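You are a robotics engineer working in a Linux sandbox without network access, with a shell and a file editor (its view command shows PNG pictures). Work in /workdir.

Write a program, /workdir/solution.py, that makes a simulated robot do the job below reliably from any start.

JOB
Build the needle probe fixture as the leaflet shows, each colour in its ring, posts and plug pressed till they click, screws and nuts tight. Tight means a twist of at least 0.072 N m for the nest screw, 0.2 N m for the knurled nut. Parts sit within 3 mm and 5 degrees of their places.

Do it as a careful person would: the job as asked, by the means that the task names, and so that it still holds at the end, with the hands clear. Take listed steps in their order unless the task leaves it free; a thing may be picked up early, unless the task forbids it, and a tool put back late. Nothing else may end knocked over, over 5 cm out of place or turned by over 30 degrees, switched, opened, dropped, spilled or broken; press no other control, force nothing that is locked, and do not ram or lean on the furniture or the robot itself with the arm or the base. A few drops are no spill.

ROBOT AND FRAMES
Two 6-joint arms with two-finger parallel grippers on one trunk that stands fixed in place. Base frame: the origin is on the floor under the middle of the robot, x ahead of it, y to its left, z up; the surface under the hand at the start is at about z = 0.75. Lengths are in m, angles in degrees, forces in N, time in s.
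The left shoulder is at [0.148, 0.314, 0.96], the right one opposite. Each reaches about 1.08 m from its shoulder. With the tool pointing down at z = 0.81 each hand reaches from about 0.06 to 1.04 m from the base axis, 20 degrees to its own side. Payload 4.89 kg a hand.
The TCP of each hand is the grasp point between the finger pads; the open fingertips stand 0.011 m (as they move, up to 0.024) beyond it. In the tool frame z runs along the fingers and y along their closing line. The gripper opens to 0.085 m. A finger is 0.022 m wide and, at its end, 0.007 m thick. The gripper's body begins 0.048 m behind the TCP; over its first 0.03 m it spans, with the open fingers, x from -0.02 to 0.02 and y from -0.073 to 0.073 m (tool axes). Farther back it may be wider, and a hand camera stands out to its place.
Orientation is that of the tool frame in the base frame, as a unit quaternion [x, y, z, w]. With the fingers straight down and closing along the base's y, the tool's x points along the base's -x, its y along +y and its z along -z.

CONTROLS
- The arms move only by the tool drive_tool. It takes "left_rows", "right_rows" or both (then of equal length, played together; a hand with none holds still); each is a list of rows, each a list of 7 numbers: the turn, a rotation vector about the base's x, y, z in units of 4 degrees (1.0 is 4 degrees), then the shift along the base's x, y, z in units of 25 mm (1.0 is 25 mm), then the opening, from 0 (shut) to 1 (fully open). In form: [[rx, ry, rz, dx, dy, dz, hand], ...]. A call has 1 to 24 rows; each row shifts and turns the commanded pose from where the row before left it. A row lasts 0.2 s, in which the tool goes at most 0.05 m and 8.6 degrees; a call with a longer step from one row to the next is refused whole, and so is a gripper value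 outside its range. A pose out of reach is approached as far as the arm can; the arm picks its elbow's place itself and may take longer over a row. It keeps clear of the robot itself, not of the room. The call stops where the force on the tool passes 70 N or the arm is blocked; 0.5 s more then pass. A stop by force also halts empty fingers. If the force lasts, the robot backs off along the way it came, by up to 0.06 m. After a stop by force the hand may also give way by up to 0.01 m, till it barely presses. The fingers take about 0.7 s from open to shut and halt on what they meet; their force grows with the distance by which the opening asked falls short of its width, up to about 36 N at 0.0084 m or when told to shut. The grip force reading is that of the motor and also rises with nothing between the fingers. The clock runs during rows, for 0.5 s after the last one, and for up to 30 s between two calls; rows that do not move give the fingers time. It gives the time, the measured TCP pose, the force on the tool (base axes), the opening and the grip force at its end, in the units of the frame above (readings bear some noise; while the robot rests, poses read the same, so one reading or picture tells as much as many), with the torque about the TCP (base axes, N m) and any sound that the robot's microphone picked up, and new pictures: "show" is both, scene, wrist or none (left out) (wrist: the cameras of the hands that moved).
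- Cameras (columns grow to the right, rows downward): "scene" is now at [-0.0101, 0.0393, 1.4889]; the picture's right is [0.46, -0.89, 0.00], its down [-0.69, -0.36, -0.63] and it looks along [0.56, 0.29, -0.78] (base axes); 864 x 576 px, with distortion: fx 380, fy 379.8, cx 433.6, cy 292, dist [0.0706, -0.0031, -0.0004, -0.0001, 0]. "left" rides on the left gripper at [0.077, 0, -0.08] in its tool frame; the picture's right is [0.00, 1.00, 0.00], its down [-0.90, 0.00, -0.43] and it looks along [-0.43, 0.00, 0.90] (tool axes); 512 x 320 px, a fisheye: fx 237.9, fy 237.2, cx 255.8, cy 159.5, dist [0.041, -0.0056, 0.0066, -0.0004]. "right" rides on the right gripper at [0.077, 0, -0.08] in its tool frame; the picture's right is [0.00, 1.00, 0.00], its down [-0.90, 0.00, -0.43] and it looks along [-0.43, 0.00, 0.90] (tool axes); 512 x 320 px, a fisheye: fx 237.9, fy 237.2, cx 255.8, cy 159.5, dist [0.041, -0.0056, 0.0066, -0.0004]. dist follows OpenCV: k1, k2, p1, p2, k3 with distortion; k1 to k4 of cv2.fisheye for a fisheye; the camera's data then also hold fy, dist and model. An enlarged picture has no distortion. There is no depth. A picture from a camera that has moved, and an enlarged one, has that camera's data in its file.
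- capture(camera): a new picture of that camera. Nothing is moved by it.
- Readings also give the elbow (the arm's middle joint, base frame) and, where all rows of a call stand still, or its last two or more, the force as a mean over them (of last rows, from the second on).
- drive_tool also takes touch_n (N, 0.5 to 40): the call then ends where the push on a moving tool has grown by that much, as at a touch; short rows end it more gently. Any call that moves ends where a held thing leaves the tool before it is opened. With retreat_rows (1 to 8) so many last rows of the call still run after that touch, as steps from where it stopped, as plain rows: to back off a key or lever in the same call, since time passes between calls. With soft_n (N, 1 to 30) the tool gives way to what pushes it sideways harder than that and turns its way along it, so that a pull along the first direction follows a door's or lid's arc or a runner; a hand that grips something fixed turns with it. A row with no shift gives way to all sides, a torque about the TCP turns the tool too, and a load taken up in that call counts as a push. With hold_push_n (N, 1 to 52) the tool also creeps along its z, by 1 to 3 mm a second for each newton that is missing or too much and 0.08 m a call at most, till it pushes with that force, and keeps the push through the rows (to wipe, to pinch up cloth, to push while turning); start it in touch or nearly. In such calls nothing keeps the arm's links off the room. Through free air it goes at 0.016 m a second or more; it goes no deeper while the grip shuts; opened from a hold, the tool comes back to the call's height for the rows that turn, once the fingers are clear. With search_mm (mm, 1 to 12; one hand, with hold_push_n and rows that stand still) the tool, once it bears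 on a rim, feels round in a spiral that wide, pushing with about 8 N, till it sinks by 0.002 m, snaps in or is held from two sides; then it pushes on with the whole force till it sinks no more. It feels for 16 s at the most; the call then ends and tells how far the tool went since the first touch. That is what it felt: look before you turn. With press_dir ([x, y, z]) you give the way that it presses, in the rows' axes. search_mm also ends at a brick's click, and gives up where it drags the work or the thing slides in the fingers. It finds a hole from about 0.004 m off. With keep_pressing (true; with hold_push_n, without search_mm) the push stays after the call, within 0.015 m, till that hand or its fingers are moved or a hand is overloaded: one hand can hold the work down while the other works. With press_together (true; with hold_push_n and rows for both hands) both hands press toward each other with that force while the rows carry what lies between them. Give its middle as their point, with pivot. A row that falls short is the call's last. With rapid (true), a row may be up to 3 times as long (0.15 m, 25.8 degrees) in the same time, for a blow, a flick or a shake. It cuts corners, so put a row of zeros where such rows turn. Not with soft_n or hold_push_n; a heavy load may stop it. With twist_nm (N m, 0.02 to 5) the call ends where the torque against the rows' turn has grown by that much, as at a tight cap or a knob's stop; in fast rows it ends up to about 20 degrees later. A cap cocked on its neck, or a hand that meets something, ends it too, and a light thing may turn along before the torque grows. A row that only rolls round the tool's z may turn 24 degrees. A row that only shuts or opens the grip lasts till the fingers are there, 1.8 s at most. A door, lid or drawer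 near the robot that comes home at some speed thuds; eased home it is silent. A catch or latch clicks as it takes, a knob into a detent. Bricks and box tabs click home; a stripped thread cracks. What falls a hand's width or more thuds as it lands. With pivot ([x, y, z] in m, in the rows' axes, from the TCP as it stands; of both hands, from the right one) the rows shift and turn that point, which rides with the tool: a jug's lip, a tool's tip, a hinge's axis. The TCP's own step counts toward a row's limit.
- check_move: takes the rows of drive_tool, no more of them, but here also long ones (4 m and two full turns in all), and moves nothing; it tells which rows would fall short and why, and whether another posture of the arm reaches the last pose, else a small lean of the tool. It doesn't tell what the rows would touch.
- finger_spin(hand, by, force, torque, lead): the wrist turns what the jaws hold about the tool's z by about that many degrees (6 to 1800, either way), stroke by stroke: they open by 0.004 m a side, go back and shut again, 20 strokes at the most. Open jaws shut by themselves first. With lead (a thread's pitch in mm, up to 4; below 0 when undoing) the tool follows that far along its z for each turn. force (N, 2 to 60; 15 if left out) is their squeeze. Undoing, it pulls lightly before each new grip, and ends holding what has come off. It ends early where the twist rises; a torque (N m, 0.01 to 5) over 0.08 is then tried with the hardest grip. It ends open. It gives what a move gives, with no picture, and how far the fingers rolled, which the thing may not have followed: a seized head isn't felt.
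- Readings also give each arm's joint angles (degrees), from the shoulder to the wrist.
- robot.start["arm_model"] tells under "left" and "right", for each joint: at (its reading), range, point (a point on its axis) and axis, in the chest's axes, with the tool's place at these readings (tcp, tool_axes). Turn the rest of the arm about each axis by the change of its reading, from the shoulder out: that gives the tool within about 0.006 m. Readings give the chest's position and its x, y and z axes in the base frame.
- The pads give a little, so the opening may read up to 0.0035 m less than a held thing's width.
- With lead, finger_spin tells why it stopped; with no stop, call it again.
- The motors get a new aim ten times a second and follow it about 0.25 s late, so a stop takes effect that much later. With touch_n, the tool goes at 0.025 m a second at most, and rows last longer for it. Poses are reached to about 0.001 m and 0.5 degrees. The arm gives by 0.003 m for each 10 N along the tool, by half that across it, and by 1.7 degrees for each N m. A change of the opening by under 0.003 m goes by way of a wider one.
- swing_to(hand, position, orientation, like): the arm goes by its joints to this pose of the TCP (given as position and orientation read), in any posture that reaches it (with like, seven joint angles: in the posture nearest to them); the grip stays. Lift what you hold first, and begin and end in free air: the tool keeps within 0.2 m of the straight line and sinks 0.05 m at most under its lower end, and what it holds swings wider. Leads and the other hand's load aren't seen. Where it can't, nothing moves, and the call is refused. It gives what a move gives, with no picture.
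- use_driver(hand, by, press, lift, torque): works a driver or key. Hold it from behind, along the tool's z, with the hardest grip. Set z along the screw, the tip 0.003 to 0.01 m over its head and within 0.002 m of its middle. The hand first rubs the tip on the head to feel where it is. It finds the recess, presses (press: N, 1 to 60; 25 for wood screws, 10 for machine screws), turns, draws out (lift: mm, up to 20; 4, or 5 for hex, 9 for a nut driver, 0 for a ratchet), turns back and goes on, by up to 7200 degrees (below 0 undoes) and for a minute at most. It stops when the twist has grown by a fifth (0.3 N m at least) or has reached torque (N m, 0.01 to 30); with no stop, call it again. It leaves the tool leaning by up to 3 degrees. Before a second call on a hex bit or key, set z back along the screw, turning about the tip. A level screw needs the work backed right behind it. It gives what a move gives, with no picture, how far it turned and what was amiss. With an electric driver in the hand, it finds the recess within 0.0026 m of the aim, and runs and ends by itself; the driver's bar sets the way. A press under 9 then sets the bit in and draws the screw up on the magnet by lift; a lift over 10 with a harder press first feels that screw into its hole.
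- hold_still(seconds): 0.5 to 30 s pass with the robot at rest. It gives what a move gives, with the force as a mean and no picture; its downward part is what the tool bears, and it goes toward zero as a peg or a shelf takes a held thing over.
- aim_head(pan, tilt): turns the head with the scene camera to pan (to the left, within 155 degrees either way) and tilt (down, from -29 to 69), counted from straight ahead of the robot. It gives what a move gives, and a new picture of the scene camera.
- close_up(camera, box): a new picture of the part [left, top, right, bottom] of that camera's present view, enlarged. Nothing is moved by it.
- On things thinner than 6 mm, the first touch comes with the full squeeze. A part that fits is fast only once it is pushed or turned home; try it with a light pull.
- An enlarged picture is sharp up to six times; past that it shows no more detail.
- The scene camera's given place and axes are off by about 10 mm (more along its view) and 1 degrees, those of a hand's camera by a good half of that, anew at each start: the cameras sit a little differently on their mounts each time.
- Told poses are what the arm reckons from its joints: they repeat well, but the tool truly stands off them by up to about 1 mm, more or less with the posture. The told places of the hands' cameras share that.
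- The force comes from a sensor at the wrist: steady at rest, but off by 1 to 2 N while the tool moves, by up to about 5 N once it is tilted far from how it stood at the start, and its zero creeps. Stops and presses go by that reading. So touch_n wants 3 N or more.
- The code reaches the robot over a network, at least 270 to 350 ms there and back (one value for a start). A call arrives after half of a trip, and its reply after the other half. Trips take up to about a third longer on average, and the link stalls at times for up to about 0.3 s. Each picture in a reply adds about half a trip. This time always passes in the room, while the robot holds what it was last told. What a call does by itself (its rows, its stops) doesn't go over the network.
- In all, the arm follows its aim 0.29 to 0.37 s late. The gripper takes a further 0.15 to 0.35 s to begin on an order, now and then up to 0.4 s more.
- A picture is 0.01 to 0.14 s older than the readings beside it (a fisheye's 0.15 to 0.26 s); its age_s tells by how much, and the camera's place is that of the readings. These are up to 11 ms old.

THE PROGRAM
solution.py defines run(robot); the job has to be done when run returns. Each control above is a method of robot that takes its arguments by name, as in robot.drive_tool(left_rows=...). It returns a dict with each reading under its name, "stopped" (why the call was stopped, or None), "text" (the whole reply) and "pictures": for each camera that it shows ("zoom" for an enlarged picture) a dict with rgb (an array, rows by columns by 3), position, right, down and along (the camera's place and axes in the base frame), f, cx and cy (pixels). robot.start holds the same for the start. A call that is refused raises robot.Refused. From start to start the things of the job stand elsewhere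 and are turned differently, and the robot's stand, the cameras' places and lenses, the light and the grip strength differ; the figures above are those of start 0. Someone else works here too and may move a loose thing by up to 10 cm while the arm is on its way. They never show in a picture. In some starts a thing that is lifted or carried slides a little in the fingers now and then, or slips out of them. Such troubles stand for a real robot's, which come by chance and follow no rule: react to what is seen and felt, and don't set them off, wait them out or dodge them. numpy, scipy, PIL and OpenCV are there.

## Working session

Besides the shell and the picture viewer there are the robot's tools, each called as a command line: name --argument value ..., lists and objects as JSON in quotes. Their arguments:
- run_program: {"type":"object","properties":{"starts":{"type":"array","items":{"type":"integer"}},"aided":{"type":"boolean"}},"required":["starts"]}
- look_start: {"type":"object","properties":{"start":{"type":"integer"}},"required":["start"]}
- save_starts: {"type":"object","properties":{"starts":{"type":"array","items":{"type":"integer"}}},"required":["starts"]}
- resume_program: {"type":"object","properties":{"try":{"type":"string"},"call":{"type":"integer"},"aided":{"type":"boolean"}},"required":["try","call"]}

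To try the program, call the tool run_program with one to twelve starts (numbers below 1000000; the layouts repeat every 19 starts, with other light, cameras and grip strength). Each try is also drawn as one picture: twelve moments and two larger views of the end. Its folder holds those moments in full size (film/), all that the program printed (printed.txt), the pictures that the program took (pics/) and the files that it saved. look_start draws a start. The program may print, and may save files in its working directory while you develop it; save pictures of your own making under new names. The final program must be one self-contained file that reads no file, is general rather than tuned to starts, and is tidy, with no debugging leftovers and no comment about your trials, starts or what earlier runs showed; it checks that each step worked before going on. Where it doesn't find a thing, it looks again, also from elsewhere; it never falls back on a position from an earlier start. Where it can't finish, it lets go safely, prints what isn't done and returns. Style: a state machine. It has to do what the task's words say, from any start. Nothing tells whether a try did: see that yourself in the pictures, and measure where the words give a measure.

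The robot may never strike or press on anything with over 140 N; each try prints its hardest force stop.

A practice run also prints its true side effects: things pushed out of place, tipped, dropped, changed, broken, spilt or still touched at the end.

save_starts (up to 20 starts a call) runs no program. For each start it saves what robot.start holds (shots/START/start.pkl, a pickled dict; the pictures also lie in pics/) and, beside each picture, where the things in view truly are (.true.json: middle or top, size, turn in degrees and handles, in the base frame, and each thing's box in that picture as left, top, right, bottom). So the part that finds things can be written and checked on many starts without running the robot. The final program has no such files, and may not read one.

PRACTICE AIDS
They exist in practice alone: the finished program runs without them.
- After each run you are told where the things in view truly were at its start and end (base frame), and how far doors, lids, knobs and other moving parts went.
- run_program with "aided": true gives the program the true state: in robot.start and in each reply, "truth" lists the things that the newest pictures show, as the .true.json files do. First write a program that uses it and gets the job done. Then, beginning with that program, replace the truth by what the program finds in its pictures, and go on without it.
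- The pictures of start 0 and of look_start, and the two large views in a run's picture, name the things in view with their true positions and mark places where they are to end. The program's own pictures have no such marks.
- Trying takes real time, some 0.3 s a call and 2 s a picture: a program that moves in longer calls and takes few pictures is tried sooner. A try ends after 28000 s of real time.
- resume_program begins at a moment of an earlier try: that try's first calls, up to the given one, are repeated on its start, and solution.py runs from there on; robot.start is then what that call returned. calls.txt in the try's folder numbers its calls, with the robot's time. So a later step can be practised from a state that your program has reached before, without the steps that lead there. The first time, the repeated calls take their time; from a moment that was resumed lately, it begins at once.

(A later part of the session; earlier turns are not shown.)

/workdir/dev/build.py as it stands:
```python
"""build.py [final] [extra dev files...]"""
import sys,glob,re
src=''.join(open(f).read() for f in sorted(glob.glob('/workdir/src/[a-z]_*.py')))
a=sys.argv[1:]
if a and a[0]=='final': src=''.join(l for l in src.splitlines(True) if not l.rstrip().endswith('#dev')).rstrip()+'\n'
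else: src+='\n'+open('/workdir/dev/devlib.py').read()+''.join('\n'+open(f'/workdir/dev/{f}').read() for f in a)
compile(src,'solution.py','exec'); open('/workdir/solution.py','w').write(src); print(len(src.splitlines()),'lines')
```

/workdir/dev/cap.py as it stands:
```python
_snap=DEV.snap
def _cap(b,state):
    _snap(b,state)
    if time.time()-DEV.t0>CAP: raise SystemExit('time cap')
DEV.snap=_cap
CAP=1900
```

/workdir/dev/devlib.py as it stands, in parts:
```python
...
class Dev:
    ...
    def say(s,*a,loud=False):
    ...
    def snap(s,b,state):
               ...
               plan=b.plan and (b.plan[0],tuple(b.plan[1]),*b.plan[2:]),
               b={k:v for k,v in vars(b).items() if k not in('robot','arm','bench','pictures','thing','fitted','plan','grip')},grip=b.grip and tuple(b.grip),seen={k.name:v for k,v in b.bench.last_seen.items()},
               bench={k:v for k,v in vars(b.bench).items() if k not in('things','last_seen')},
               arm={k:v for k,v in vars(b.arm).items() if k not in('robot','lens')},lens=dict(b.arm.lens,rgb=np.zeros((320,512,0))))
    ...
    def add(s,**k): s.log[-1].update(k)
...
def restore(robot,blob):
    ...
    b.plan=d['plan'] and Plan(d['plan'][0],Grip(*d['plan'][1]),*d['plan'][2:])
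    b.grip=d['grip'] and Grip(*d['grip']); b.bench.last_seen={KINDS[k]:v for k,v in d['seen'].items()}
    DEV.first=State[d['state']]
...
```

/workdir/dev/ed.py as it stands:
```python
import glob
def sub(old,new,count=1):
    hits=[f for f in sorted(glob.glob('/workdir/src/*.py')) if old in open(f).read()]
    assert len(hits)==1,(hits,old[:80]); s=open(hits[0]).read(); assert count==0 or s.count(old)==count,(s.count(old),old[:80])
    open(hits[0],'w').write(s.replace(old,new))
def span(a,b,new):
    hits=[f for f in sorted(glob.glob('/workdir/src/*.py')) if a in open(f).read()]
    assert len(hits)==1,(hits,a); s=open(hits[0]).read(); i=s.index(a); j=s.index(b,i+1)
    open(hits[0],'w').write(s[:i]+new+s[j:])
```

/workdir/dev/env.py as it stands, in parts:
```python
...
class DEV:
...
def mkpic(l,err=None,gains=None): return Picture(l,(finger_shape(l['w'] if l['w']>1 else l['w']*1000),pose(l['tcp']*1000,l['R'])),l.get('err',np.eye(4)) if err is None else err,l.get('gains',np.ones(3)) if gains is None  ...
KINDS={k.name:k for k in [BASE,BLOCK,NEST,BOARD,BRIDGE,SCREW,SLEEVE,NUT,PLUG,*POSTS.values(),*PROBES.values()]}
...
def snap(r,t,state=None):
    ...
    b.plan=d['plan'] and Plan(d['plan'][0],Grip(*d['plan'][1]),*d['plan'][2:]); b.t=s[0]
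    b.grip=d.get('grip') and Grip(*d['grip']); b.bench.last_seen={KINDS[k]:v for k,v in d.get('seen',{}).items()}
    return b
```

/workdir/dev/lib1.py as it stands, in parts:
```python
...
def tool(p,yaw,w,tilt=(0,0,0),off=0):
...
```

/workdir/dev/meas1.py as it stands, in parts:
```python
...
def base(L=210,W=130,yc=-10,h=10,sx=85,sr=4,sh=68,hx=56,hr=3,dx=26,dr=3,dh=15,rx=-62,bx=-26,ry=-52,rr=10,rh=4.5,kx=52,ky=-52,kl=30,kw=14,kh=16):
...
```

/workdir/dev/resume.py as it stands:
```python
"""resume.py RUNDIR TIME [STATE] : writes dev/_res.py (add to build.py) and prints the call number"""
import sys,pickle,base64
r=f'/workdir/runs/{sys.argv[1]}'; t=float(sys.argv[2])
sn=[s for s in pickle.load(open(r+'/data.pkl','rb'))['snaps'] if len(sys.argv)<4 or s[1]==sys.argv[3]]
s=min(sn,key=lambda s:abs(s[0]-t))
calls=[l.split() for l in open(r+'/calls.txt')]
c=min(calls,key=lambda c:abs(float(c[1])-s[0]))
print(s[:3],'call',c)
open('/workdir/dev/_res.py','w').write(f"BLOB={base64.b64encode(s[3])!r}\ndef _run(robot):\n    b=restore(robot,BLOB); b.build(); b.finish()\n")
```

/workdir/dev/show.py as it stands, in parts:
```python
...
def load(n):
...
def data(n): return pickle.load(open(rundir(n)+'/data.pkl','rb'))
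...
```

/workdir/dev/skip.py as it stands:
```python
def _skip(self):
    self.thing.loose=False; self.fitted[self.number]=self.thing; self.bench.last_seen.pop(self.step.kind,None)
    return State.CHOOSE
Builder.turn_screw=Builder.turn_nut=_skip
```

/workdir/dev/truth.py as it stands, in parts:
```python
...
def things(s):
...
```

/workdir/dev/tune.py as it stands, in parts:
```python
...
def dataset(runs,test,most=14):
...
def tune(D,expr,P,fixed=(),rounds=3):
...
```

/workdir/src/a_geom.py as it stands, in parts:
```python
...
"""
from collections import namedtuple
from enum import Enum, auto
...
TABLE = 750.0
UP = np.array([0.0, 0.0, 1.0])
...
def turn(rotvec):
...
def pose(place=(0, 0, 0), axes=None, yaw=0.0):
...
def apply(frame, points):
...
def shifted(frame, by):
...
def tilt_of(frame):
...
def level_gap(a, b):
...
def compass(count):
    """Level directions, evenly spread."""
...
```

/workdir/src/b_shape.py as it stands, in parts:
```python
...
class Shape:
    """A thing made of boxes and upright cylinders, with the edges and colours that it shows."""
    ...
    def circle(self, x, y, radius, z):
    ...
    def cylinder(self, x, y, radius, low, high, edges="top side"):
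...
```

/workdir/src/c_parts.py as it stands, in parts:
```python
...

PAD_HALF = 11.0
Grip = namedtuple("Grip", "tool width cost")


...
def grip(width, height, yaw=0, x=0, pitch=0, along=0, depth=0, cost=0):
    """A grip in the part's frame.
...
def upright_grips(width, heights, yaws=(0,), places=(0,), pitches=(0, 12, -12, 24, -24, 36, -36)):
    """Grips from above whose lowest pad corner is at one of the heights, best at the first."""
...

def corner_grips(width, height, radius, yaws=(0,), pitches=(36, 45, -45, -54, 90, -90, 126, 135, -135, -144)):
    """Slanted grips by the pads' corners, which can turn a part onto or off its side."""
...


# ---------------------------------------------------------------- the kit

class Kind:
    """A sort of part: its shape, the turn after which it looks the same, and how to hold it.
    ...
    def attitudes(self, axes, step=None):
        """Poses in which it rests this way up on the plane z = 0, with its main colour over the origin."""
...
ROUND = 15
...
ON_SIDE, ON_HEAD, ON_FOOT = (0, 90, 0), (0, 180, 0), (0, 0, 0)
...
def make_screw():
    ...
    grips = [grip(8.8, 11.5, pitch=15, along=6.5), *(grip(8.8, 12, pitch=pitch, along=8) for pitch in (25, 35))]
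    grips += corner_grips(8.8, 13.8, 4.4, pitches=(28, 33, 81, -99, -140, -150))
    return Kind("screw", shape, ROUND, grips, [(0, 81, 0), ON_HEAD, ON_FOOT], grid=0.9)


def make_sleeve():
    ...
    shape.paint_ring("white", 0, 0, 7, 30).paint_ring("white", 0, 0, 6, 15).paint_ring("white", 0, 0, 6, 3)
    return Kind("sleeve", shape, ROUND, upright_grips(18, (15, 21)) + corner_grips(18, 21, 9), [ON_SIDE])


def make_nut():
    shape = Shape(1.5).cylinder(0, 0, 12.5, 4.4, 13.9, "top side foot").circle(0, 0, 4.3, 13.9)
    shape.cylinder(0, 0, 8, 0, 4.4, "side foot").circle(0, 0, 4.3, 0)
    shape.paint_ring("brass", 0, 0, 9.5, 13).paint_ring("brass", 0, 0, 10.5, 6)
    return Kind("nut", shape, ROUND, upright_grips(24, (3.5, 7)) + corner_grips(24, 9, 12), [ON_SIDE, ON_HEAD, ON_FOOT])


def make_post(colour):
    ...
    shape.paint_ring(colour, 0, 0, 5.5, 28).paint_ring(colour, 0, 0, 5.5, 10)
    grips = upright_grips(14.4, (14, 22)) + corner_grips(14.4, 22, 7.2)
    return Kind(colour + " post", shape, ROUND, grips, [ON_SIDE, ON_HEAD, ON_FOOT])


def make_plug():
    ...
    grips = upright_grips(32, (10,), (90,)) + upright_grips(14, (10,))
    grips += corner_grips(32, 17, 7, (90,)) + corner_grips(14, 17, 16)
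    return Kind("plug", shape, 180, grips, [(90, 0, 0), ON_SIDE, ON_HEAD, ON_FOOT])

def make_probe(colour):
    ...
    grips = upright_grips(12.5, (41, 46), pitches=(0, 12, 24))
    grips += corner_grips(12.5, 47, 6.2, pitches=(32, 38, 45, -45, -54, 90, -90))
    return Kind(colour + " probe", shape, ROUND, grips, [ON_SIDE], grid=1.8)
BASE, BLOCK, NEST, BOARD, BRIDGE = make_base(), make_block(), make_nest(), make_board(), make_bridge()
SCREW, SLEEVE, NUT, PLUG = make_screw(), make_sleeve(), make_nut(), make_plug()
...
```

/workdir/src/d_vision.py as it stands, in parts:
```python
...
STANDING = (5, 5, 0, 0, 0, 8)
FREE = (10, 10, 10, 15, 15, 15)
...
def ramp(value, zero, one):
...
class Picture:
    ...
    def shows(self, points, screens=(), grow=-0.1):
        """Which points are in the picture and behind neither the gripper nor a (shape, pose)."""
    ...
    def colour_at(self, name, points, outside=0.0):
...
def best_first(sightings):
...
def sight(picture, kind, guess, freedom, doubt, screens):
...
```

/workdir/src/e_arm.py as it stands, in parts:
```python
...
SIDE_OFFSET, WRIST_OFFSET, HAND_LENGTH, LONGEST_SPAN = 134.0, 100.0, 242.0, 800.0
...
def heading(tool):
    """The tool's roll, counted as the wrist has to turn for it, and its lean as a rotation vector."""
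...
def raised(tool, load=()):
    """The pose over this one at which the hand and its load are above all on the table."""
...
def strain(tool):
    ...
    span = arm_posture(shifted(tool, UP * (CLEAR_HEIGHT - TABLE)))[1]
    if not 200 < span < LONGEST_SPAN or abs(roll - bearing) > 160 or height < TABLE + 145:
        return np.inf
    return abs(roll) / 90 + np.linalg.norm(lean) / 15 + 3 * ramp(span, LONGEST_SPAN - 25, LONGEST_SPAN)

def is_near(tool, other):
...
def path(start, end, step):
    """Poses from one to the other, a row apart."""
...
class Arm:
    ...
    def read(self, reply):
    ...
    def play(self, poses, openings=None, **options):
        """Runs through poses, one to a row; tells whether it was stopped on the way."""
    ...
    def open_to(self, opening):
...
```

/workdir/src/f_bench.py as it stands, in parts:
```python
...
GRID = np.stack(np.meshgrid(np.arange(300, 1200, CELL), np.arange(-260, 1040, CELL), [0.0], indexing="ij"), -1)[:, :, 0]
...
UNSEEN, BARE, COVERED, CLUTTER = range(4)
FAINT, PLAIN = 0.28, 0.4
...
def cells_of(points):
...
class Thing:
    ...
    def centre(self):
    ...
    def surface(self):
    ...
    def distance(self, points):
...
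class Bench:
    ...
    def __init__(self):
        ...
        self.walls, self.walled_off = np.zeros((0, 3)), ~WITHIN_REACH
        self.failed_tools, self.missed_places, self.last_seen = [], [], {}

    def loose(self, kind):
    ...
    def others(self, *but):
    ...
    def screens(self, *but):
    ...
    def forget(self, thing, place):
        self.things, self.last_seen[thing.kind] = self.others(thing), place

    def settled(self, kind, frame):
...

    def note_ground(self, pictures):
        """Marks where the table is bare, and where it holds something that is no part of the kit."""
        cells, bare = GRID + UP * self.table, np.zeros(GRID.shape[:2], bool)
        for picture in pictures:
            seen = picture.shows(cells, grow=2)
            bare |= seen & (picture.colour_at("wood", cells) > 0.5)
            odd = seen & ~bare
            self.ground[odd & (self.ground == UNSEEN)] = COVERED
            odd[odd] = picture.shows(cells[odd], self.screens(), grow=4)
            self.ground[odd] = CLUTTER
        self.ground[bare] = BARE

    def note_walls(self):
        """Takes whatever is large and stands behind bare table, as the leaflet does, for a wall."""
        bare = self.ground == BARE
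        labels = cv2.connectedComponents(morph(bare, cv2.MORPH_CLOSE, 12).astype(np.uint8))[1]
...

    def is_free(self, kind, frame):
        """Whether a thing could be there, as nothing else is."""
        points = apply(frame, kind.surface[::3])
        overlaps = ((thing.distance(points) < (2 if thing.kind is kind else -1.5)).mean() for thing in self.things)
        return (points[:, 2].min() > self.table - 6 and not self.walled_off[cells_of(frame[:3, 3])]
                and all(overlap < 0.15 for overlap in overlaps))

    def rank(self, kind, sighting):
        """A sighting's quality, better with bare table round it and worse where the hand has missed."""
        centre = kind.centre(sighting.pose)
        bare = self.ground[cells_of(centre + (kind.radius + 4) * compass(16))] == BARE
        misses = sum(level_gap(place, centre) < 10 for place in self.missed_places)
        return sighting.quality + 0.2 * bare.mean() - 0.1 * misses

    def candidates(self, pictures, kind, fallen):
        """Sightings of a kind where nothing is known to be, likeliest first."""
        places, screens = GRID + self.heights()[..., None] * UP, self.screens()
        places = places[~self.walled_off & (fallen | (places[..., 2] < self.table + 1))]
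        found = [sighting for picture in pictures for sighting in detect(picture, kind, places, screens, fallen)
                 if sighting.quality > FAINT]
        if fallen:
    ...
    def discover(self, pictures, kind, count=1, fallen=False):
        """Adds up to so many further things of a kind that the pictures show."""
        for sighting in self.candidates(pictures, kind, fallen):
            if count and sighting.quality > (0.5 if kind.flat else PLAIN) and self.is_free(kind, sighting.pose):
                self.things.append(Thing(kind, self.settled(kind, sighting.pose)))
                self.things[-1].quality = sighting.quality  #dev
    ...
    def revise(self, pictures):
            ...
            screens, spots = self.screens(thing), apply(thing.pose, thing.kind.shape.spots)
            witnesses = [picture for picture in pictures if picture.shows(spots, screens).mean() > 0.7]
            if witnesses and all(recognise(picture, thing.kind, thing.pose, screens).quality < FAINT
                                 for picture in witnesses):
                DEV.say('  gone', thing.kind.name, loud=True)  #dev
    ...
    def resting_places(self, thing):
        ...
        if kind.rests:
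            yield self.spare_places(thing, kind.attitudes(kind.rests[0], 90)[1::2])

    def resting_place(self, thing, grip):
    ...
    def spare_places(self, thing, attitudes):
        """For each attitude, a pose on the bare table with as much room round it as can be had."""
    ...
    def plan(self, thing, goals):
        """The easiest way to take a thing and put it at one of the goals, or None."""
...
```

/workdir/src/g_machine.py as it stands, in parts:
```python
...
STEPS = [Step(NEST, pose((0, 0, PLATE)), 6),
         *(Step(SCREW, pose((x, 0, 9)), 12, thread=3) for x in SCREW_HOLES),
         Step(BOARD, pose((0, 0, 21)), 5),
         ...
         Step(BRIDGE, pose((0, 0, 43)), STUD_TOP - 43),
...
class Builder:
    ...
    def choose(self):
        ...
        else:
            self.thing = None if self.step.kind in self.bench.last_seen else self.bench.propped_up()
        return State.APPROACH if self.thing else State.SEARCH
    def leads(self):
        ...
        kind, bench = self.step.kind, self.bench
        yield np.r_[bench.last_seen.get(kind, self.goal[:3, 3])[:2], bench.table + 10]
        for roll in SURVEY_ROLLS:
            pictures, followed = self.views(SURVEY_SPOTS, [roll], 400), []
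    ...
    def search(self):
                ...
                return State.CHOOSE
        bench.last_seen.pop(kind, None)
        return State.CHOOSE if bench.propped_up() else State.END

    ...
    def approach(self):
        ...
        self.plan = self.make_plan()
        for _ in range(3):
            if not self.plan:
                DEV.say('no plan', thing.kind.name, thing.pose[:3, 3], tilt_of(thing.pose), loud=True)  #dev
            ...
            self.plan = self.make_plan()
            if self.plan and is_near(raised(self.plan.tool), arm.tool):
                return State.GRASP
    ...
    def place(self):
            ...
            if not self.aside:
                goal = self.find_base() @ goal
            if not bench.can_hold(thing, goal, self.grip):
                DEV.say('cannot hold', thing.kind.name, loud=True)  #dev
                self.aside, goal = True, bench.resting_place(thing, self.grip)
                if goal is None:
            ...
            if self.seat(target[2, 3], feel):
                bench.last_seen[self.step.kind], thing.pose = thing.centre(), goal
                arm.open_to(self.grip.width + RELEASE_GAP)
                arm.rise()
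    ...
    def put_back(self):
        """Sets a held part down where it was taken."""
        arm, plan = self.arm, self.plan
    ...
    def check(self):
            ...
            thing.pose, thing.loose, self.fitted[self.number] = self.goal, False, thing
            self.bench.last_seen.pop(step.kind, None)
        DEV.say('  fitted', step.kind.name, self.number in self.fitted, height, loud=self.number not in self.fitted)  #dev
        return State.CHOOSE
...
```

View /tmp/a.png

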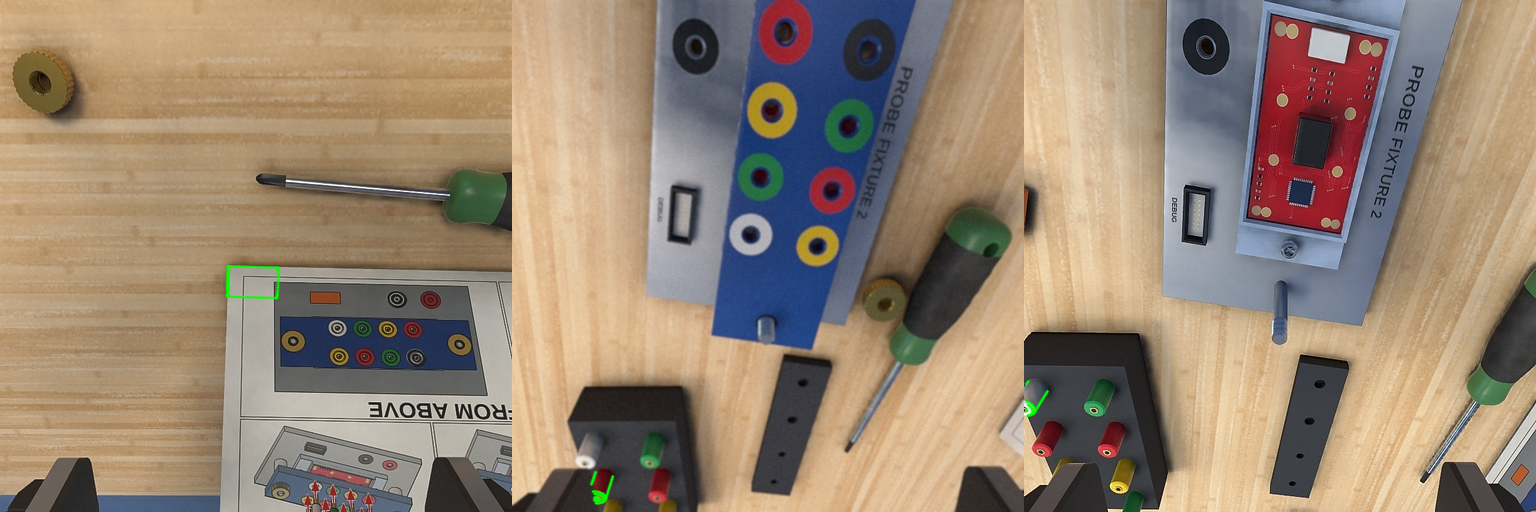

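```bash
cd /workdir/dev
python3 - <<'E'
from ed import *
span('    def note_ground(self, pictures):','    def note_walls','''    def note_ground(self, pictures):
        """Marks where the table is bare, and where it holds something that is no part of the kit.

        What was once seen bare stays so, as the hand's shadow can look like clutter.
        """
        cells = GRID + UP * self.table
        for picture in pictures:
            seen = picture.shows(cells, grow=2)
            self.ground[seen & (picture.colour_at("wood", cells) > 0.5)] = BARE
            odd = seen & (self.ground != BARE)
            self.ground[odd & (self.ground == UNSEEN)] = COVERED
            odd[odd] = picture.shows(cells[odd], self.screens(), grow=4)
            self.ground[odd] = CLUTTER

''')
sub('''        self.failed_tools, self.missed_places, self.last_seen = [], [], {}
''','''        self.failed_tools, self.missed_places, self.trails = [], [], defaultdict(list)
''')
sub('from collections import namedtuple','from collections import defaultdict, namedtuple')
sub('''        self.things, self.last_seen[thing.kind] = self.others(thing), place
''','''        """Takes a thing off the list, leaving a trail to the place where it may be."""
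        self.things = self.others(thing)
        self.trails[thing.kind].append(place)
''')
span('    def is_free(self, kind, frame):','    def candidates(','''    def is_free(self, kind, frame):
        """Whether a thing could be there, as nothing else is."""
        points = apply(frame, kind.surface[::3])
        overlaps = ((thing.distance(points) < (2 if thing.kind is kind else -1.5)).mean() for thing in self.things)
        return (points[:, 2].min() > self.table - 6 and self.walled_off[cells_of(points)].mean() < 0.5
                and all(overlap < 0.15 for overlap in overlaps))

    def credit(self, kind, sighting):
        """A sighting's quality, less if it would hover or be sunk in something, or where the hand has missed."""
        points = apply(sighting.pose, kind.surface)
        gap = min(points[:, 2].min() - self.table, *(thing.distance(points).min() for thing in self.things))
        misses = sum(level_gap(place, kind.centre(sighting.pose)) < 10 for place in self.missed_places)
        return sighting.quality - (0 if kind.flat else 0.12 * ramp(abs(gap), 1.5, 3.5)) - 0.05 * misses

    def rank(self, kind, sighting):
        """A sighting's credit, and more with bare table round it."""
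        ring = kind.centre(sighting.pose) + (kind.radius + 4) * compass(16)
        return self.credit(kind, sighting) + 0.2 * (self.ground[cells_of(ring)] == BARE).mean()

''')
sub('''            if count and sighting.quality > (0.5 if kind.flat else PLAIN) and self.is_free(kind, sighting.pose):
''','''            plain = self.credit(kind, sighting) > (0.5 if kind.flat else PLAIN)
            if count and plain and self.is_free(kind, sighting.pose):
''')
sub('''            witnesses = [picture for picture in pictures if picture.shows(spots, screens).mean() > 0.7]
            if witnesses and all(''','''            witnesses = [picture for picture in pictures if picture.shows(spots, screens).mean() > 0.7
                         and picture.shows(apply(thing.pose, thing.kind.corners), grow=4).mean() > 0.8]
            if witnesses and all(''')
sub('corner_grips(18, 21, 9), [ON_SIDE])','corner_grips(18, 21, 9), [ON_SIDE, ON_FOOT])')
sub('None if self.step.kind in self.bench.last_seen else','None if self.bench.trails[self.step.kind] else')
sub('''        yield np.r_[bench.last_seen.get(kind, self.goal[:3, 3])[:2], bench.table + 10]
''','''        while bench.trails[kind]:
            yield np.r_[bench.trails[kind].pop()[:2], bench.table + 10]
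''')
sub('''        bench.last_seen.pop(kind, None)
''','')
sub('''            self.bench.last_seen.pop(step.kind, None)
''','')
sub('''                bench.last_seen[self.step.kind], thing.pose = thing.centre(), goal
''','''                if thing.kind is not self.step.kind:
                    bench.trails[self.step.kind].append(thing.centre())
                thing.pose = goal
''')
sub('''        for _ in range(3):
            if not self.plan:''','''        for last_look in (False, False, True):
            if not self.plan:''')
sub('if self.plan and is_near(raised(self.plan.tool), arm.tool):','if self.plan and (last_look or is_near(raised(self.plan.tool), arm.tool)):')
sub('''        self.find_base()
        return State.CHOOSE

    def recover''','''        self.find_base()
        return self.lose(self.thing.centre())

    def recover''')
sub('"""Sets a held part down where it was taken."""','"""Sets a held part down where it was taken, to be looked at afresh."""')
import re
for f in ('env.py','devlib.py','skip.py'):
    s=open(f).read()
    s=s.replace("b.bench.last_seen={KINDS[k]:v for k,v in d.get('seen',{}).items()}","b.bench.trails=defaultdict(list,{KINDS[k]:v if isinstance(v,list) else [v] for k,v in d.get('seen',{}).items()})")
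    s=s.replace("b.bench.last_seen={KINDS[k]:v for k,v in d['seen'].items()}","b.bench.trails=defaultdict(list,{KINDS[k]:v if isinstance(v,list) else [v] for k,v in d['seen'].items()})")
    s=s.replace("seen={k.name:v for k,v in b.bench.last_seen.items()}","seen={k.name:list(v) for k,v in b.bench.trails.items()}").replace("'last_seen'","'trails'").replace("; self.bench.last_seen.pop(self.step.kind,None)","")
    open(f,'w').write(s)
E
grep -n last_seen *.py ../src/*.py
cat > n2.py <<'E'
from tune import *
R=['18_3','18_7','18_11','18_18']
tune(dataset(R,lambda n:'nut' in n),'Shape(1.5).cylinder(0,0,r,z0,z1,"top side foot").circle(0,0,r2,z1).cylinder(0,0,r3,0,z0,"side foot")',dict(r=12.5,z0=4.4,z1=13.9,r2=5.1,r3=8))
# upside down
L=load('20_42'); D=[]
for i in (72,80,73,75,81):
    l=L[i]; g=l['pose']@pose((0,0,18.3),turn((0,180,0)))
    if i in(72,80): g=pose((*g[:2,3],snap('20_42',600).bench.table+14),turn((0,180,0)))
    p=mkpic(l); g=best_first(sight(p,NUT,shifted(g,o),STANDING if i in(72,80) else FREE,1.5,()) for o in 2*compass(6))[0]; print(i,g.quality)
    D.append(dict(p=p,k=NUT,g=g.pose,fr=STANDING if i in(72,80) else (2,2,2,2,2,2),ax=np.eye(3),sc=[]))
tune(D,'Shape(1.5).cylinder(0,0,12.5,z0,13.9,"top side foot").cylinder(0,0,r3,z3,z0,"side foot").circle(0,0,r2,0).circle(0,0,r4,z0-.2)',dict(z0=4.4,r2=5.1,r3=8,z3=0.2,r4=8.2))
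E
python3 n2.py
```

```text
start 0.476
0.478 {'r': 12.5, 'z0': 4.15, 'z1': 13.9, 'r2': 5.1, 'r3': 8}
0.482 {'r': 12.56, 'z0': 4.3, 'z1': 13.75, 'r2': 5.04, 'r3': 8}
0.483 {'r': 12.56, 'z0': 4.24, 'z1': 13.75, 'r2': 5.04, 'r3': 8}
72 0.4453453894819843
80 0.4070332515804958
73 0.4698588111497398
75 0.4858544909031895
81 0.4667019753435151
start 0.474
0.487 {'z0': 4.15, 'r2': 5.1, 'r3': 8, 'z3': 0.2, 'r4': 7.8}
0.499 {'z0': 4.03, 'r2': 5.04, 'r3': 8, 'z3': 0.05, 'r4': 7.8}
0.502 {'z0': 4.03, 'r2': 5.04, 'r3': 8, 'z3': -0.01, 'r4': 7.8}
```

```bash
cd /workdir/dev; python3 - <<'E'
from ed import *
sub('''cylinder(0, 0, 12.5, 4.4, 13.9, "top side foot").circle(0, 0, 4.3, 13.9)
    shape.cylinder(0, 0, 8, 0, 4.4, "side foot").circle(0, 0, 4.3, 0)''','''cylinder(0, 0, 12.55, 4.15, 13.8, "top side foot").circle(0, 0, 5.05, 13.8)
    shape.cylinder(0, 0, 8, 0, 4.15, "side foot").circle(0, 0, 8, 4).circle(0, 0, 5.05, 0)''')
E
cat > d1.py <<'E'
from env import *
r='20_42'; L=load(r); b=snap(r,535,'SEARCH'); P=[mkpic(L[i]) for i in (69,70,71)]
t=time.time(); b.bench.discover(P,NUT,fallen=True); b.thing=b.bench.loose(NUT)[0]; print(b.thing.pose[:3,3],tilt_of(b.thing.pose),time.time()-t)
for k in range(3):
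    t=time.time(); p=b.make_plan(); print('plan',time.time()-t,b.aside,p and (p.cost,p.tool[:3,3],heading(p.tool),'goal',p.goal[:3,3],tilt_of(p.goal),heading(p.goal@p.grip.tool)))
    if not p or not b.aside: break
    b.thing.pose=p.goal
E
python3 d1.py; python3 resume.py 020_start42 497 RECOVER; sed -i 's/^CAP=.*/CAP=500/' cap.py; python3 build.py skip.py cap.py _res.py
```

```text
  cand nut [(0.56, 545, 290, 755, 179), (0.56, 545, 290, 755, 179), (0.56, 545, 290, 755, 179), (0.58, 545, 290, 756, 1), (0.58, 545, 290, 756, 1), (0.58, 545, 290, 756, 1), (0.27, 540, 290, 764, 62), (0.25, 544, 286, 764, 60)]
[545.2  290.3  764.19] 178.7046316652165 10.935138463973999
plan 5.354812860488892 True None
(497.0, 'RECOVER', 7) call ['207', '497.0', 's', 'drive_tool']
1832 lines
```

```bash
cd /workdir/dev; python3 - <<'E'
from ed import *
span('def corner_grips(','# ---------------------------------------------------------------- the kit','''def corner_grips(width, height, sunk, yaws=(0,), pitches=(36, 45, -45, -54, 90, -90)):
    """Slanted grips that can turn a part onto or off its side; at the height, a pad's corner is 'sunk' past its axis."""
    grips = []
    for yaw, pitch in product(yaws, pitches):
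        sin, cos = np.sin(np.radians(pitch)), np.cos(np.radians(pitch))
        along = -np.sign(round(sin * cos, 3)) * (PAD_HALF - sunk * abs(cos))
        grips.append(grip(width, height, yaw, 0, pitch, along, sunk * abs(sin), cost=4))
    return grips


''')
sub('corner_grips(8.8, 13.8, 4.4, pitches=(28, 33, 81, -99, -140, -150))','corner_grips(8.8, 13.8, 2.9, pitches=(28, 33, 81, -99))')
sub('corner_grips(18, 21, 9)','corner_grips(18, 21, 7.5)')
sub('''    return Kind("nut", shape, ROUND, upright_grips(24, (3.5, 7)) + corner_grips(24, 9, 12), [ON_SIDE, ON_HEAD, ON_FOOT])''',
'''    grips = upright_grips(24, (3.5, 7)) + corner_grips(24, 11, 9) + corner_grips(24, 19.2, 11, pitches=(-54,))
    grips += corner_grips(24, -5.3, 11, pitches=(126,)) + corner_grips(24, -3.1, 11, pitches=(135,))
    grips.append(grip(24, 12, pitch=180, cost=8))
    return Kind("nut", shape, ROUND, grips, [ON_SIDE, ON_HEAD, ON_FOOT])''')
sub('corner_grips(14.4, 22, 7.2)','corner_grips(14.4, 22, 5.7)\n    grips += corner_grips(14.4, 10.5, 5.7, pitches=UPENDED)')
sub('''    grips += corner_grips(32, 17, 7, (90,)) + corner_grips(14, 17, 16)
''','''    grips += corner_grips(32, 17, 5.2, (90,)) + corner_grips(14, 17, 8) + corner_grips(32, 6, 5.2, (90,), UPENDED)
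''')
sub('PAD_HALF = 11.0\n','PAD_HALF = 11.0\nUPENDED = (126, 135, -135, -144)\n')
E
cat > d2.py <<'E'
from env import *
from multiprocessing import Pool
DEV.quiet=True
def job(a):
    name,ri,seed=a; rng=np.random.default_rng(seed); k=KINDS[name]; r=['18_3','18_7','18_11','20_42'][seed%4]
    r='20_42'
    n=[i for i,s in enumerate(STEPS) if s.kind is k][-1]
    t=[s[0] for s in data(r)['snaps'] if s[2]==n and s[1]=='APPROACH'][0]; b=snap(r,t,'APPROACH'); b.number=n; B=b.bench
    th=b.thing=B.loose(k)[0]; B.things.remove(th)
    while True:
        T=pose((rng.uniform(420,850),rng.uniform(0,700),B.table),yaw=rng.uniform(0,360))@k.attitudes(k.rests[ri])[0]
        pts=apply(T,k.surface)
        if min(x.distance(pts).min() for x in B.things)>1: break
    gap=min(x.distance(pts).min() for x in B.things)
    th.pose=T; B.things.append(th); out=f'{name} {tilt_of(T):.0f} at {T[:2,3].round()} yaw {np.degrees(np.arctan2(T[1,2],T[0,2])):.0f} gap {gap:.0f}:'
    for _ in range(4):
        t=time.process_time(); p=b.make_plan()
        if not p: return out+f' NO PLAN {time.process_time()-t:.0f}s'
        out+=f" [c{p.cost:.0f} l{180-tilt_of(p.tool):.0f}>{180-tilt_of(p.goal@p.grip.tool):.0f} t{tilt_of(p.goal):.0f} {time.process_time()-t:.0f}s]"
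        if not b.aside: return out+' ok'
        th.pose=p.goal
    return out+' LOOP'
if __name__=='__main__':
    names=sys.argv[2:] or ['screw','sleeve','nut','red post','plug','green probe']
    J=[(n,ri,s+7*ri+len(n)) for n in names for ri,R in enumerate(KINDS[n].rests) if R[2,2]<.99 for s in range(int(sys.argv[1]))]
    for o in Pool(4).imap(job,J): print(o)
E
nproc; time python3 d2.py 4
```

```text
2
screw 81 at [777. 567.] yaw -174 gap 106: [c27 l18>18 t81 0s] [c17 l53>28 t0 2s] [c9 l15>15 t0 1s] ok
screw 81 at [659. 232.] yaw 133 gap 47: [c23 l0>0 t81 0s] [c17 l53>28 t0 2s] [c9 l15>15 t0 1s] ok
screw 81 at [687. 639.] yaw -81 gap 130: [c16 l53>28 t0 2s] [c9 l15>15 t0 1s] ok
screw 81 at [565. 681.] yaw 115 gap 191: [c16 l53>28 t0 2s] [c9 l15>15 t0 1s] ok
screw 180 at [528. 663.] yaw 68 gap 186: NO PLAN 0s
screw 180 at [792. 599.] yaw -68 gap 84: NO PLAN 0s
screw 180 at [748. 501.] yaw 168 gap 43: NO PLAN 0s
screw 180 at [718. 571.] yaw 124 gap 84: NO PLAN 0s
sleeve 90 at [662. 229.] yaw 133 gap 37: [c22 l45>45 t0 1s] ok
sleeve 90 at [686. 644.] yaw -81 gap 160: [c19 l54>36 t0 1s] ok
sleeve 90 at [567. 677.] yaw 115 gap 264: [c19 l54>36 t0 1s] ok
sleeve 90 at [807. 210.] yaw -143 gap 29: [c34 l0>0 t90 1s] [c19 l54>36 t0 1s] ok
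nut 90 at [454. 175.] yaw -72 gap 197: [c19 l54>36 t0 2s] ok
nut 90 at [462. 418.] yaw 136 gap 114: [c25 l36>54 t0 1s] ok
nut 90 at [776. 566.] yaw -174 gap 99: [c22 l36>54 t0 1s] ok
nut 90 at [658. 233.] yaw 133 gap 46: [c22 l36>54 t0 3s] ok
nut 180 at [831. 145.] yaw -62 gap 75: [c50 l54>36 t90 4s] [c19 l54>36 t0 2s] ok
nut 180 at [475. 349.] yaw -143 gap 97: [c37 l54>36 t90 2s] [c19 l54>36 t0 3s] ok
nut 180 at [528. 663.] yaw 68 gap 256: [c39 l54>36 t90 3s] [c19 l54>36 t0 1s] ok
nut 180 at [792. 599.] yaw -68 gap 132: [c47 l54>36 t90 4s] [c19 l54>36 t0 3s] ok
red post 90 at [569. 674.] yaw 115 gap 262: [c23 l54>36 t0 3s] ok
red post 90 at [809. 212.] yaw -143 gap 32: [c31 l45>45 t0 1s] [c5 l0>0 t0 2s] ok
red post 90 at [822. 162.] yaw -62 gap 77: [c34 l0>0 t90 1s] [c23 l54>36 t0 3s] ok
red post 90 at [491. 361.] yaw -143 gap 219: [c24 l36>54 t0 1s] [c5 l0>0 t0 2s] ok
red post 180 at [718. 571.] yaw 124 gap 110: [c38 l45>45 t90 3s] [c23 l54>36 t0 3s] ok
red post 180 at [664. 302.] yaw 34 gap 40: [c38 l54>36 t90 5s] [c26 l54>36 t0 3s] ok
red post 180 at [783. 113.] yaw -159 gap 28: [c49 l54>36 t90 5s] [c23 l54>36 t0 3s] ok
red post 180 at [592. 502.] yaw 101 gap 122: [c36 l54>36 t90 2s] [c23 l54>36 t0 3s] ok
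plug 90 at [444. 414.] yaw 46 gap 108: [c19 l54>36 t0 0s] ok
plug 90 at [768. 551.] yaw 96 gap 95: [c30 l54>36 t0 0s] ok
plug 90 at [640. 230.] yaw 43 gap 45: [c22 l0>0 t90 2s] [c18 l54>36 t0 0s] ok
plug 90 at [704. 630.] yaw -171 gap 159: [c20 l36>36 t90 1s] [c22 l0>0 t90 1s] [c22 l0>0 t90 0s] [c22 l0>0 t90 0s] LOOP
plug 90 at [487. 358.] yaw -143 gap 94: [c22 l45>45 t0 1s] [c1 l0>0 t0 0s] ok
plug 90 at [522. 649.] yaw 68 gap 254: [c22 l66>24 t0 1s] [c2 l0>0 t0 0s] ok
plug 90 at [786. 613.] yaw -68 gap 134: [c25 l54>36 t0 1s] [c2 l0>0 t0 0s] ok
plug 90 at [762. 498.] yaw 168 gap 39: NO PLAN 1s
plug 180 at [592. 502.] yaw 101 gap 86: [c42 l36>54 t90 1s] [c22 l0>0 t90 1s] [c22 l0>0 t90 0s] [c22 l0>0 t90 0s] LOOP
plug 180 at [601. 648.] yaw 99 gap 206: [c48 l36>54 t90 1s] [c22 l0>0 t90 1s] [c22 l0>0 t90 0s] [c22 l0>0 t90 1s] LOOP
plug 180 at [540. 323.] yaw 44 gap 58: [c38 l45>45 t90 1s] [c22 l0>0 t90 0s] [c22 l0>0 t90 1s] [c22 l0>0 t90 0s] LOOP
plug 180 at [458. 442.] yaw -7 gap 110: [c38 l45>45 t90 1s] [c22 l0>0 t90 0s] [c22 l0>0 t90 0s] [c22 l0>0 t90 0s] LOOP
green probe 90 at [509. 375.] yaw -143 gap 69: NO PLAN 0s
green probe 90 at [512. 623.] yaw 68 gap 234: NO PLAN 0s
green probe 90 at [776. 638.] yaw -68 gap 132: NO PLAN 1s
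green probe 90 at [789. 493.] yaw 168 gap 38: NO PLAN 0s
real	0m53.529s
user	1m43.267s
sys	0m1.950s
```

```bash
cd /workdir/dev; python3 - <<'E'
from ed import *
sub('corner_grips(12.5, 47, 6.2,','corner_grips(12.5, 47, 4.7,')
sub('''            yield self.spare_places(thing, kind.attitudes(kind.rests[0], 90)[1::2])
''','''            crosswise = [attitude for attitude in kind.attitudes(kind.rests[0], 90) if abs(attitude[1, 2]) > 0.5]
            yield self.spare_places(thing, crosswise)
''')
E
time python3 d2.py 8 plug "green probe" "white probe" "black probe"
```

```text
plug 90 at [444. 414.] yaw 46 gap 108: [c19 l54>36 t0 0s] ok
plug 90 at [768. 551.] yaw 96 gap 95: [c30 l54>36 t0 0s] ok
plug 90 at [640. 230.] yaw 43 gap 45: [c23 l0>0 t90 2s] [c28 l54>36 t0 0s] ok
plug 90 at [704. 630.] yaw -171 gap 159: [c21 l36>36 t90 1s] [c19 l54>36 t0 0s] ok
plug 90 at [547. 685.] yaw 25 gap 264: [c29 l54>36 t0 0s] ok
plug 90 at [803. 189.] yaw 127 gap 30: [c34 l0>0 t90 1s] [c19 l54>36 t0 0s] ok
plug 90 at [844. 152.] yaw -152 gap 75: [c33 l0>0 t90 1s] [c21 l54>36 t0 0s] ok
plug 90 at [484. 337.] yaw 127 gap 92: [c21 l45>45 t0 0s] [c2 l0>0 t0 0s] ok
plug 90 at [487. 358.] yaw -143 gap 94: [c22 l45>45 t0 1s] [c1 l0>0 t0 0s] ok
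plug 90 at [522. 649.] yaw 68 gap 254: [c22 l66>24 t0 1s] [c2 l0>0 t0 0s] ok
plug 90 at [786. 613.] yaw -68 gap 134: [c25 l54>36 t0 1s] [c2 l0>0 t0 0s] ok
plug 90 at [762. 498.] yaw 168 gap 39: NO PLAN 1s
plug 90 at [726. 559.] yaw 124 gap 102: [c17 l54>36 t0 1s] [c2 l0>0 t0 0s] ok
plug 90 at [651. 293.] yaw 34 gap 37: NO PLAN 1s
plug 90 at [797. 118.] yaw -159 gap 26: NO PLAN 0s
plug 90 at [595. 487.] yaw 101 gap 87: [c15 l54>36 t0 1s] [c1 l0>0 t0 0s] ok
plug 180 at [592. 502.] yaw 101 gap 86: [c38 l45>45 t90 0s] [c19 l54>36 t0 0s] ok
plug 180 at [601. 648.] yaw 99 gap 206: [c42 l45>45 t90 0s] [c19 l54>36 t0 0s] ok
plug 180 at [540. 323.] yaw 44 gap 58: [c39 l45>45 t90 1s] [c19 l54>36 t0 0s] ok
plug 180 at [458. 442.] yaw -7 gap 110: [c39 l45>45 t90 0s] [c19 l54>36 t0 0s] ok
plug 180 at [578. 140.] yaw 32 gap 74: [c39 l45>45 t90 1s] [c19 l54>36 t0 0s] ok
plug 180 at [469. 457.] yaw -53 gap 107: [c38 l45>45 t90 0s] [c19 l54>36 t0 0s] ok
plug 180 at [562. 284.] yaw -153 gap 89: [c39 l45>45 t90 1s] [c19 l54>36 t0 0s] ok
plug 180 at [489.   0.] yaw 78 gap 191: [c38 l45>45 t90 0s] [c19 l54>36 t0 0s] ok
green probe 90 at [509. 375.] yaw -143 gap 69: [c41 l0>90 t0 5s] [c4 l0>0 t0 1s] ok
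green probe 90 at [512. 623.] yaw 68 gap 234: [c29 l58>32 t0 2s] ok
green probe 90 at [776. 638.] yaw -68 gap 132: [c33 l52>38 t0 2s] ok
green probe 90 at [789. 493.] yaw 168 gap 38: [c43 l0>90 t0 5s] [c4 l0>0 t0 1s] ok
green probe 90 at [742. 536.] yaw 124 gap 81: [c23 l58>32 t0 3s] ok
green probe 90 at [628. 278.] yaw 34 gap 35: [c42 l0>90 t0 3s] [c4 l0>0 t0 1s] ok
green probe 90 at [823. 128.] yaw -159 gap 23: [c44 l0>90 t0 3s] [c4 l0>0 t0 1s] ok
green probe 90 at [600. 460.] yaw 101 gap 62: [c20 l58>32 t0 2s] ok
white probe 90 at [509. 375.] yaw -143 gap 69: [c41 l0>90 t0 6s] [c4 l0>0 t0 1s] ok
white probe 90 at [512. 623.] yaw 68 gap 234: [c29 l58>32 t0 2s] ok
white probe 90 at [776. 638.] yaw -68 gap 132: [c33 l52>38 t0 3s] ok
white probe 90 at [789. 493.] yaw 168 gap 37: [c43 l0>90 t0 5s] [c4 l0>0 t0 1s] ok
white probe 90 at [742. 536.] yaw 124 gap 81: [c23 l58>32 t0 3s] ok
white probe 90 at [628. 278.] yaw 34 gap 35: [c42 l0>90 t0 4s] [c4 l0>0 t0 1s] ok
white probe 90 at [823. 128.] yaw -159 gap 23: [c44 l0>90 t0 3s] [c4 l0>0 t0 1s] ok
white probe 90 at [600. 460.] yaw 101 gap 62: [c20 l58>32 t0 3s] ok
black probe 90 at [509. 375.] yaw -143 gap 69: [c41 l0>90 t0 2s] [c1 l0>0 t0 0s] ok
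black probe 90 at [512. 623.] yaw 68 gap 234: [c29 l58>32 t0 1s] ok
black probe 90 at [776. 638.] yaw -68 gap 132: [c32 l52>38 t0 2s] ok
black probe 90 at [789. 493.] yaw 168 gap 38: [c43 l0>90 t0 2s] [c1 l0>0 t0 0s] ok
black probe 90 at [742. 536.] yaw 124 gap 81: [c22 l58>32 t0 3s] ok
black probe 90 at [628. 278.] yaw 34 gap 35: [c42 l0>90 t0 1s] [c1 l0>0 t0 0s] ok
black probe 90 at [823. 128.] yaw -159 gap 23: [c44 l0>90 t0 1s] [c1 l0>0 t0 0s] ok
black probe 90 at [600. 460.] yaw 101 gap 62: [c19 l58>32 t0 1s] ok
real	0m50.470s
user	1m38.419s
sys	0m0.945s
```

```bash
cd /workdir/dev; python3 - <<'E'
from ed import *
sub('''    if not 200 < span < LONGEST_SPAN or abs(roll - bearing) > 160 or height < TABLE + 145:
        return np.inf
''','''    if not 200 < span < LONGEST_SPAN or abs(roll - bearing) > 160 or height < TABLE + 145 or tilt_of(tool) < 118:
        return np.inf
''')
E
cat > drop.py <<'E'
# practice only: lets go of parts on the way, to exercise the recovery
_place=Builder.place
def _drop_place(b,done=set()):
    h=int(b.robot.start['left_position'][0]*1e4)+int(b.robot.start['pictures']['scene']['f']*100)
    if b.number not in done and not b.aside and DROPS(b.number,h):
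        done.add(b.number); rng=np.random.default_rng(h+b.number); arm=b.arm
        f=max(rng.uniform(-.7,1),0); P=path(arm.aim,raised(b.plan.goal@b.grip.tool,arm.load),38); P=[arm.aim]+P[:int(f*len(P))]
        arm.play(P); DEV.say('DROP',b.thing.kind.name,arm.tool[:3,3],loud=True)
        arm.open_to(arm.width+3); arm.play([arm.aim]*4); raise Dropped
    return _place(b)
Builder.place=_drop_place
_build=Builder.build
def _go_on(b):
    while True:
        _build(b)
        if b.number in b.fitted or not b.bench.things or b.step.kind in (NEST,BRIDGE,SLEEVE): break
        DEV.say('GAVE UP',b.number,b.step.kind.name,loud=True); b.put_back()
        b.fitted[b.number]=t=Thing(SCREW,b.base@pose((0,0,-30))); t.loose=False; b.bench.things.append(t); DEV.first=State.CHOOSE
Builder.build=_go_on
DROPS=lambda n,h: n in (2,5,8,9,11,14,17,18) or n==(0,3,6)[h%3]
E
sed -i 's/^CAP=.*/CAP=2400/' cap.py; python3 build.py skip.py drop.py cap.py
```

```text
1854 lines
```

run_program --starts '[86,107,129,149]' --aided true

```text
start 86: the simulator could not run this start; take another

start 107: the simulator could not run this start; take another

start 129: the simulator could not run this start; take another

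start 149: the simulator could not run this start; take another
```

```bash
cd /workdir; ls -d runs/02*; ls -la runs/021* 2>/dev/null | head -20; df -h /workdir /tmp | cat; du -sh runs; free -g | head -2
```

```text
runs/020_start19
runs/020_start42
runs/020_start57
runs/020_start66
runs/021_start107
runs/021_start129
runs/021_start149
runs/021_start86
runs/021_start107:
total 132
drwxr-xr-x  4 agent agent  4096 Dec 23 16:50 .
drwxr-xr-x 54 agent agent  4096 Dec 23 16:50 ..
drwxr-xr-x  2 agent agent 12288 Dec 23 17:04 .link
drwxr-xr-x  2 agent agent  4096 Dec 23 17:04 pics
-rw-r--r--  1 agent agent     0 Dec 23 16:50 printed.txt
-rw-r--r--  1 agent agent 90663 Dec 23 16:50 solution.py
-rw-r--r--  1 agent agent 15474 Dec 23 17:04 trace.txt

runs/021_start129:
total 132
drwxr-xr-x  4 agent agent  4096 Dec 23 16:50 .
drwxr-xr-x 54 agent agent  4096 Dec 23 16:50 ..
drwxr-xr-x  2 agent agent 12288 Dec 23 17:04 .link
drwxr-xr-x  2 agent agent  4096 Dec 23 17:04 pics
-rw-r--r--  1 agent agent     0 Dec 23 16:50 printed.txt
-rw-r--r--  1 agent agent 90663 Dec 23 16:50 solution.py
-rw-r--r--  1 agent agent 15804 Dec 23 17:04 trace.txt

Filesystem      Size  Used Avail Use% Mounted on
/dev/vda        252G  2.5G   79G   4% /
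/dev/vda        252G  2.5G   79G   4% /
1.1G	runs
               total        used        free      shared  buff/cache   available
Mem:               3           0           3           0           0           3
```

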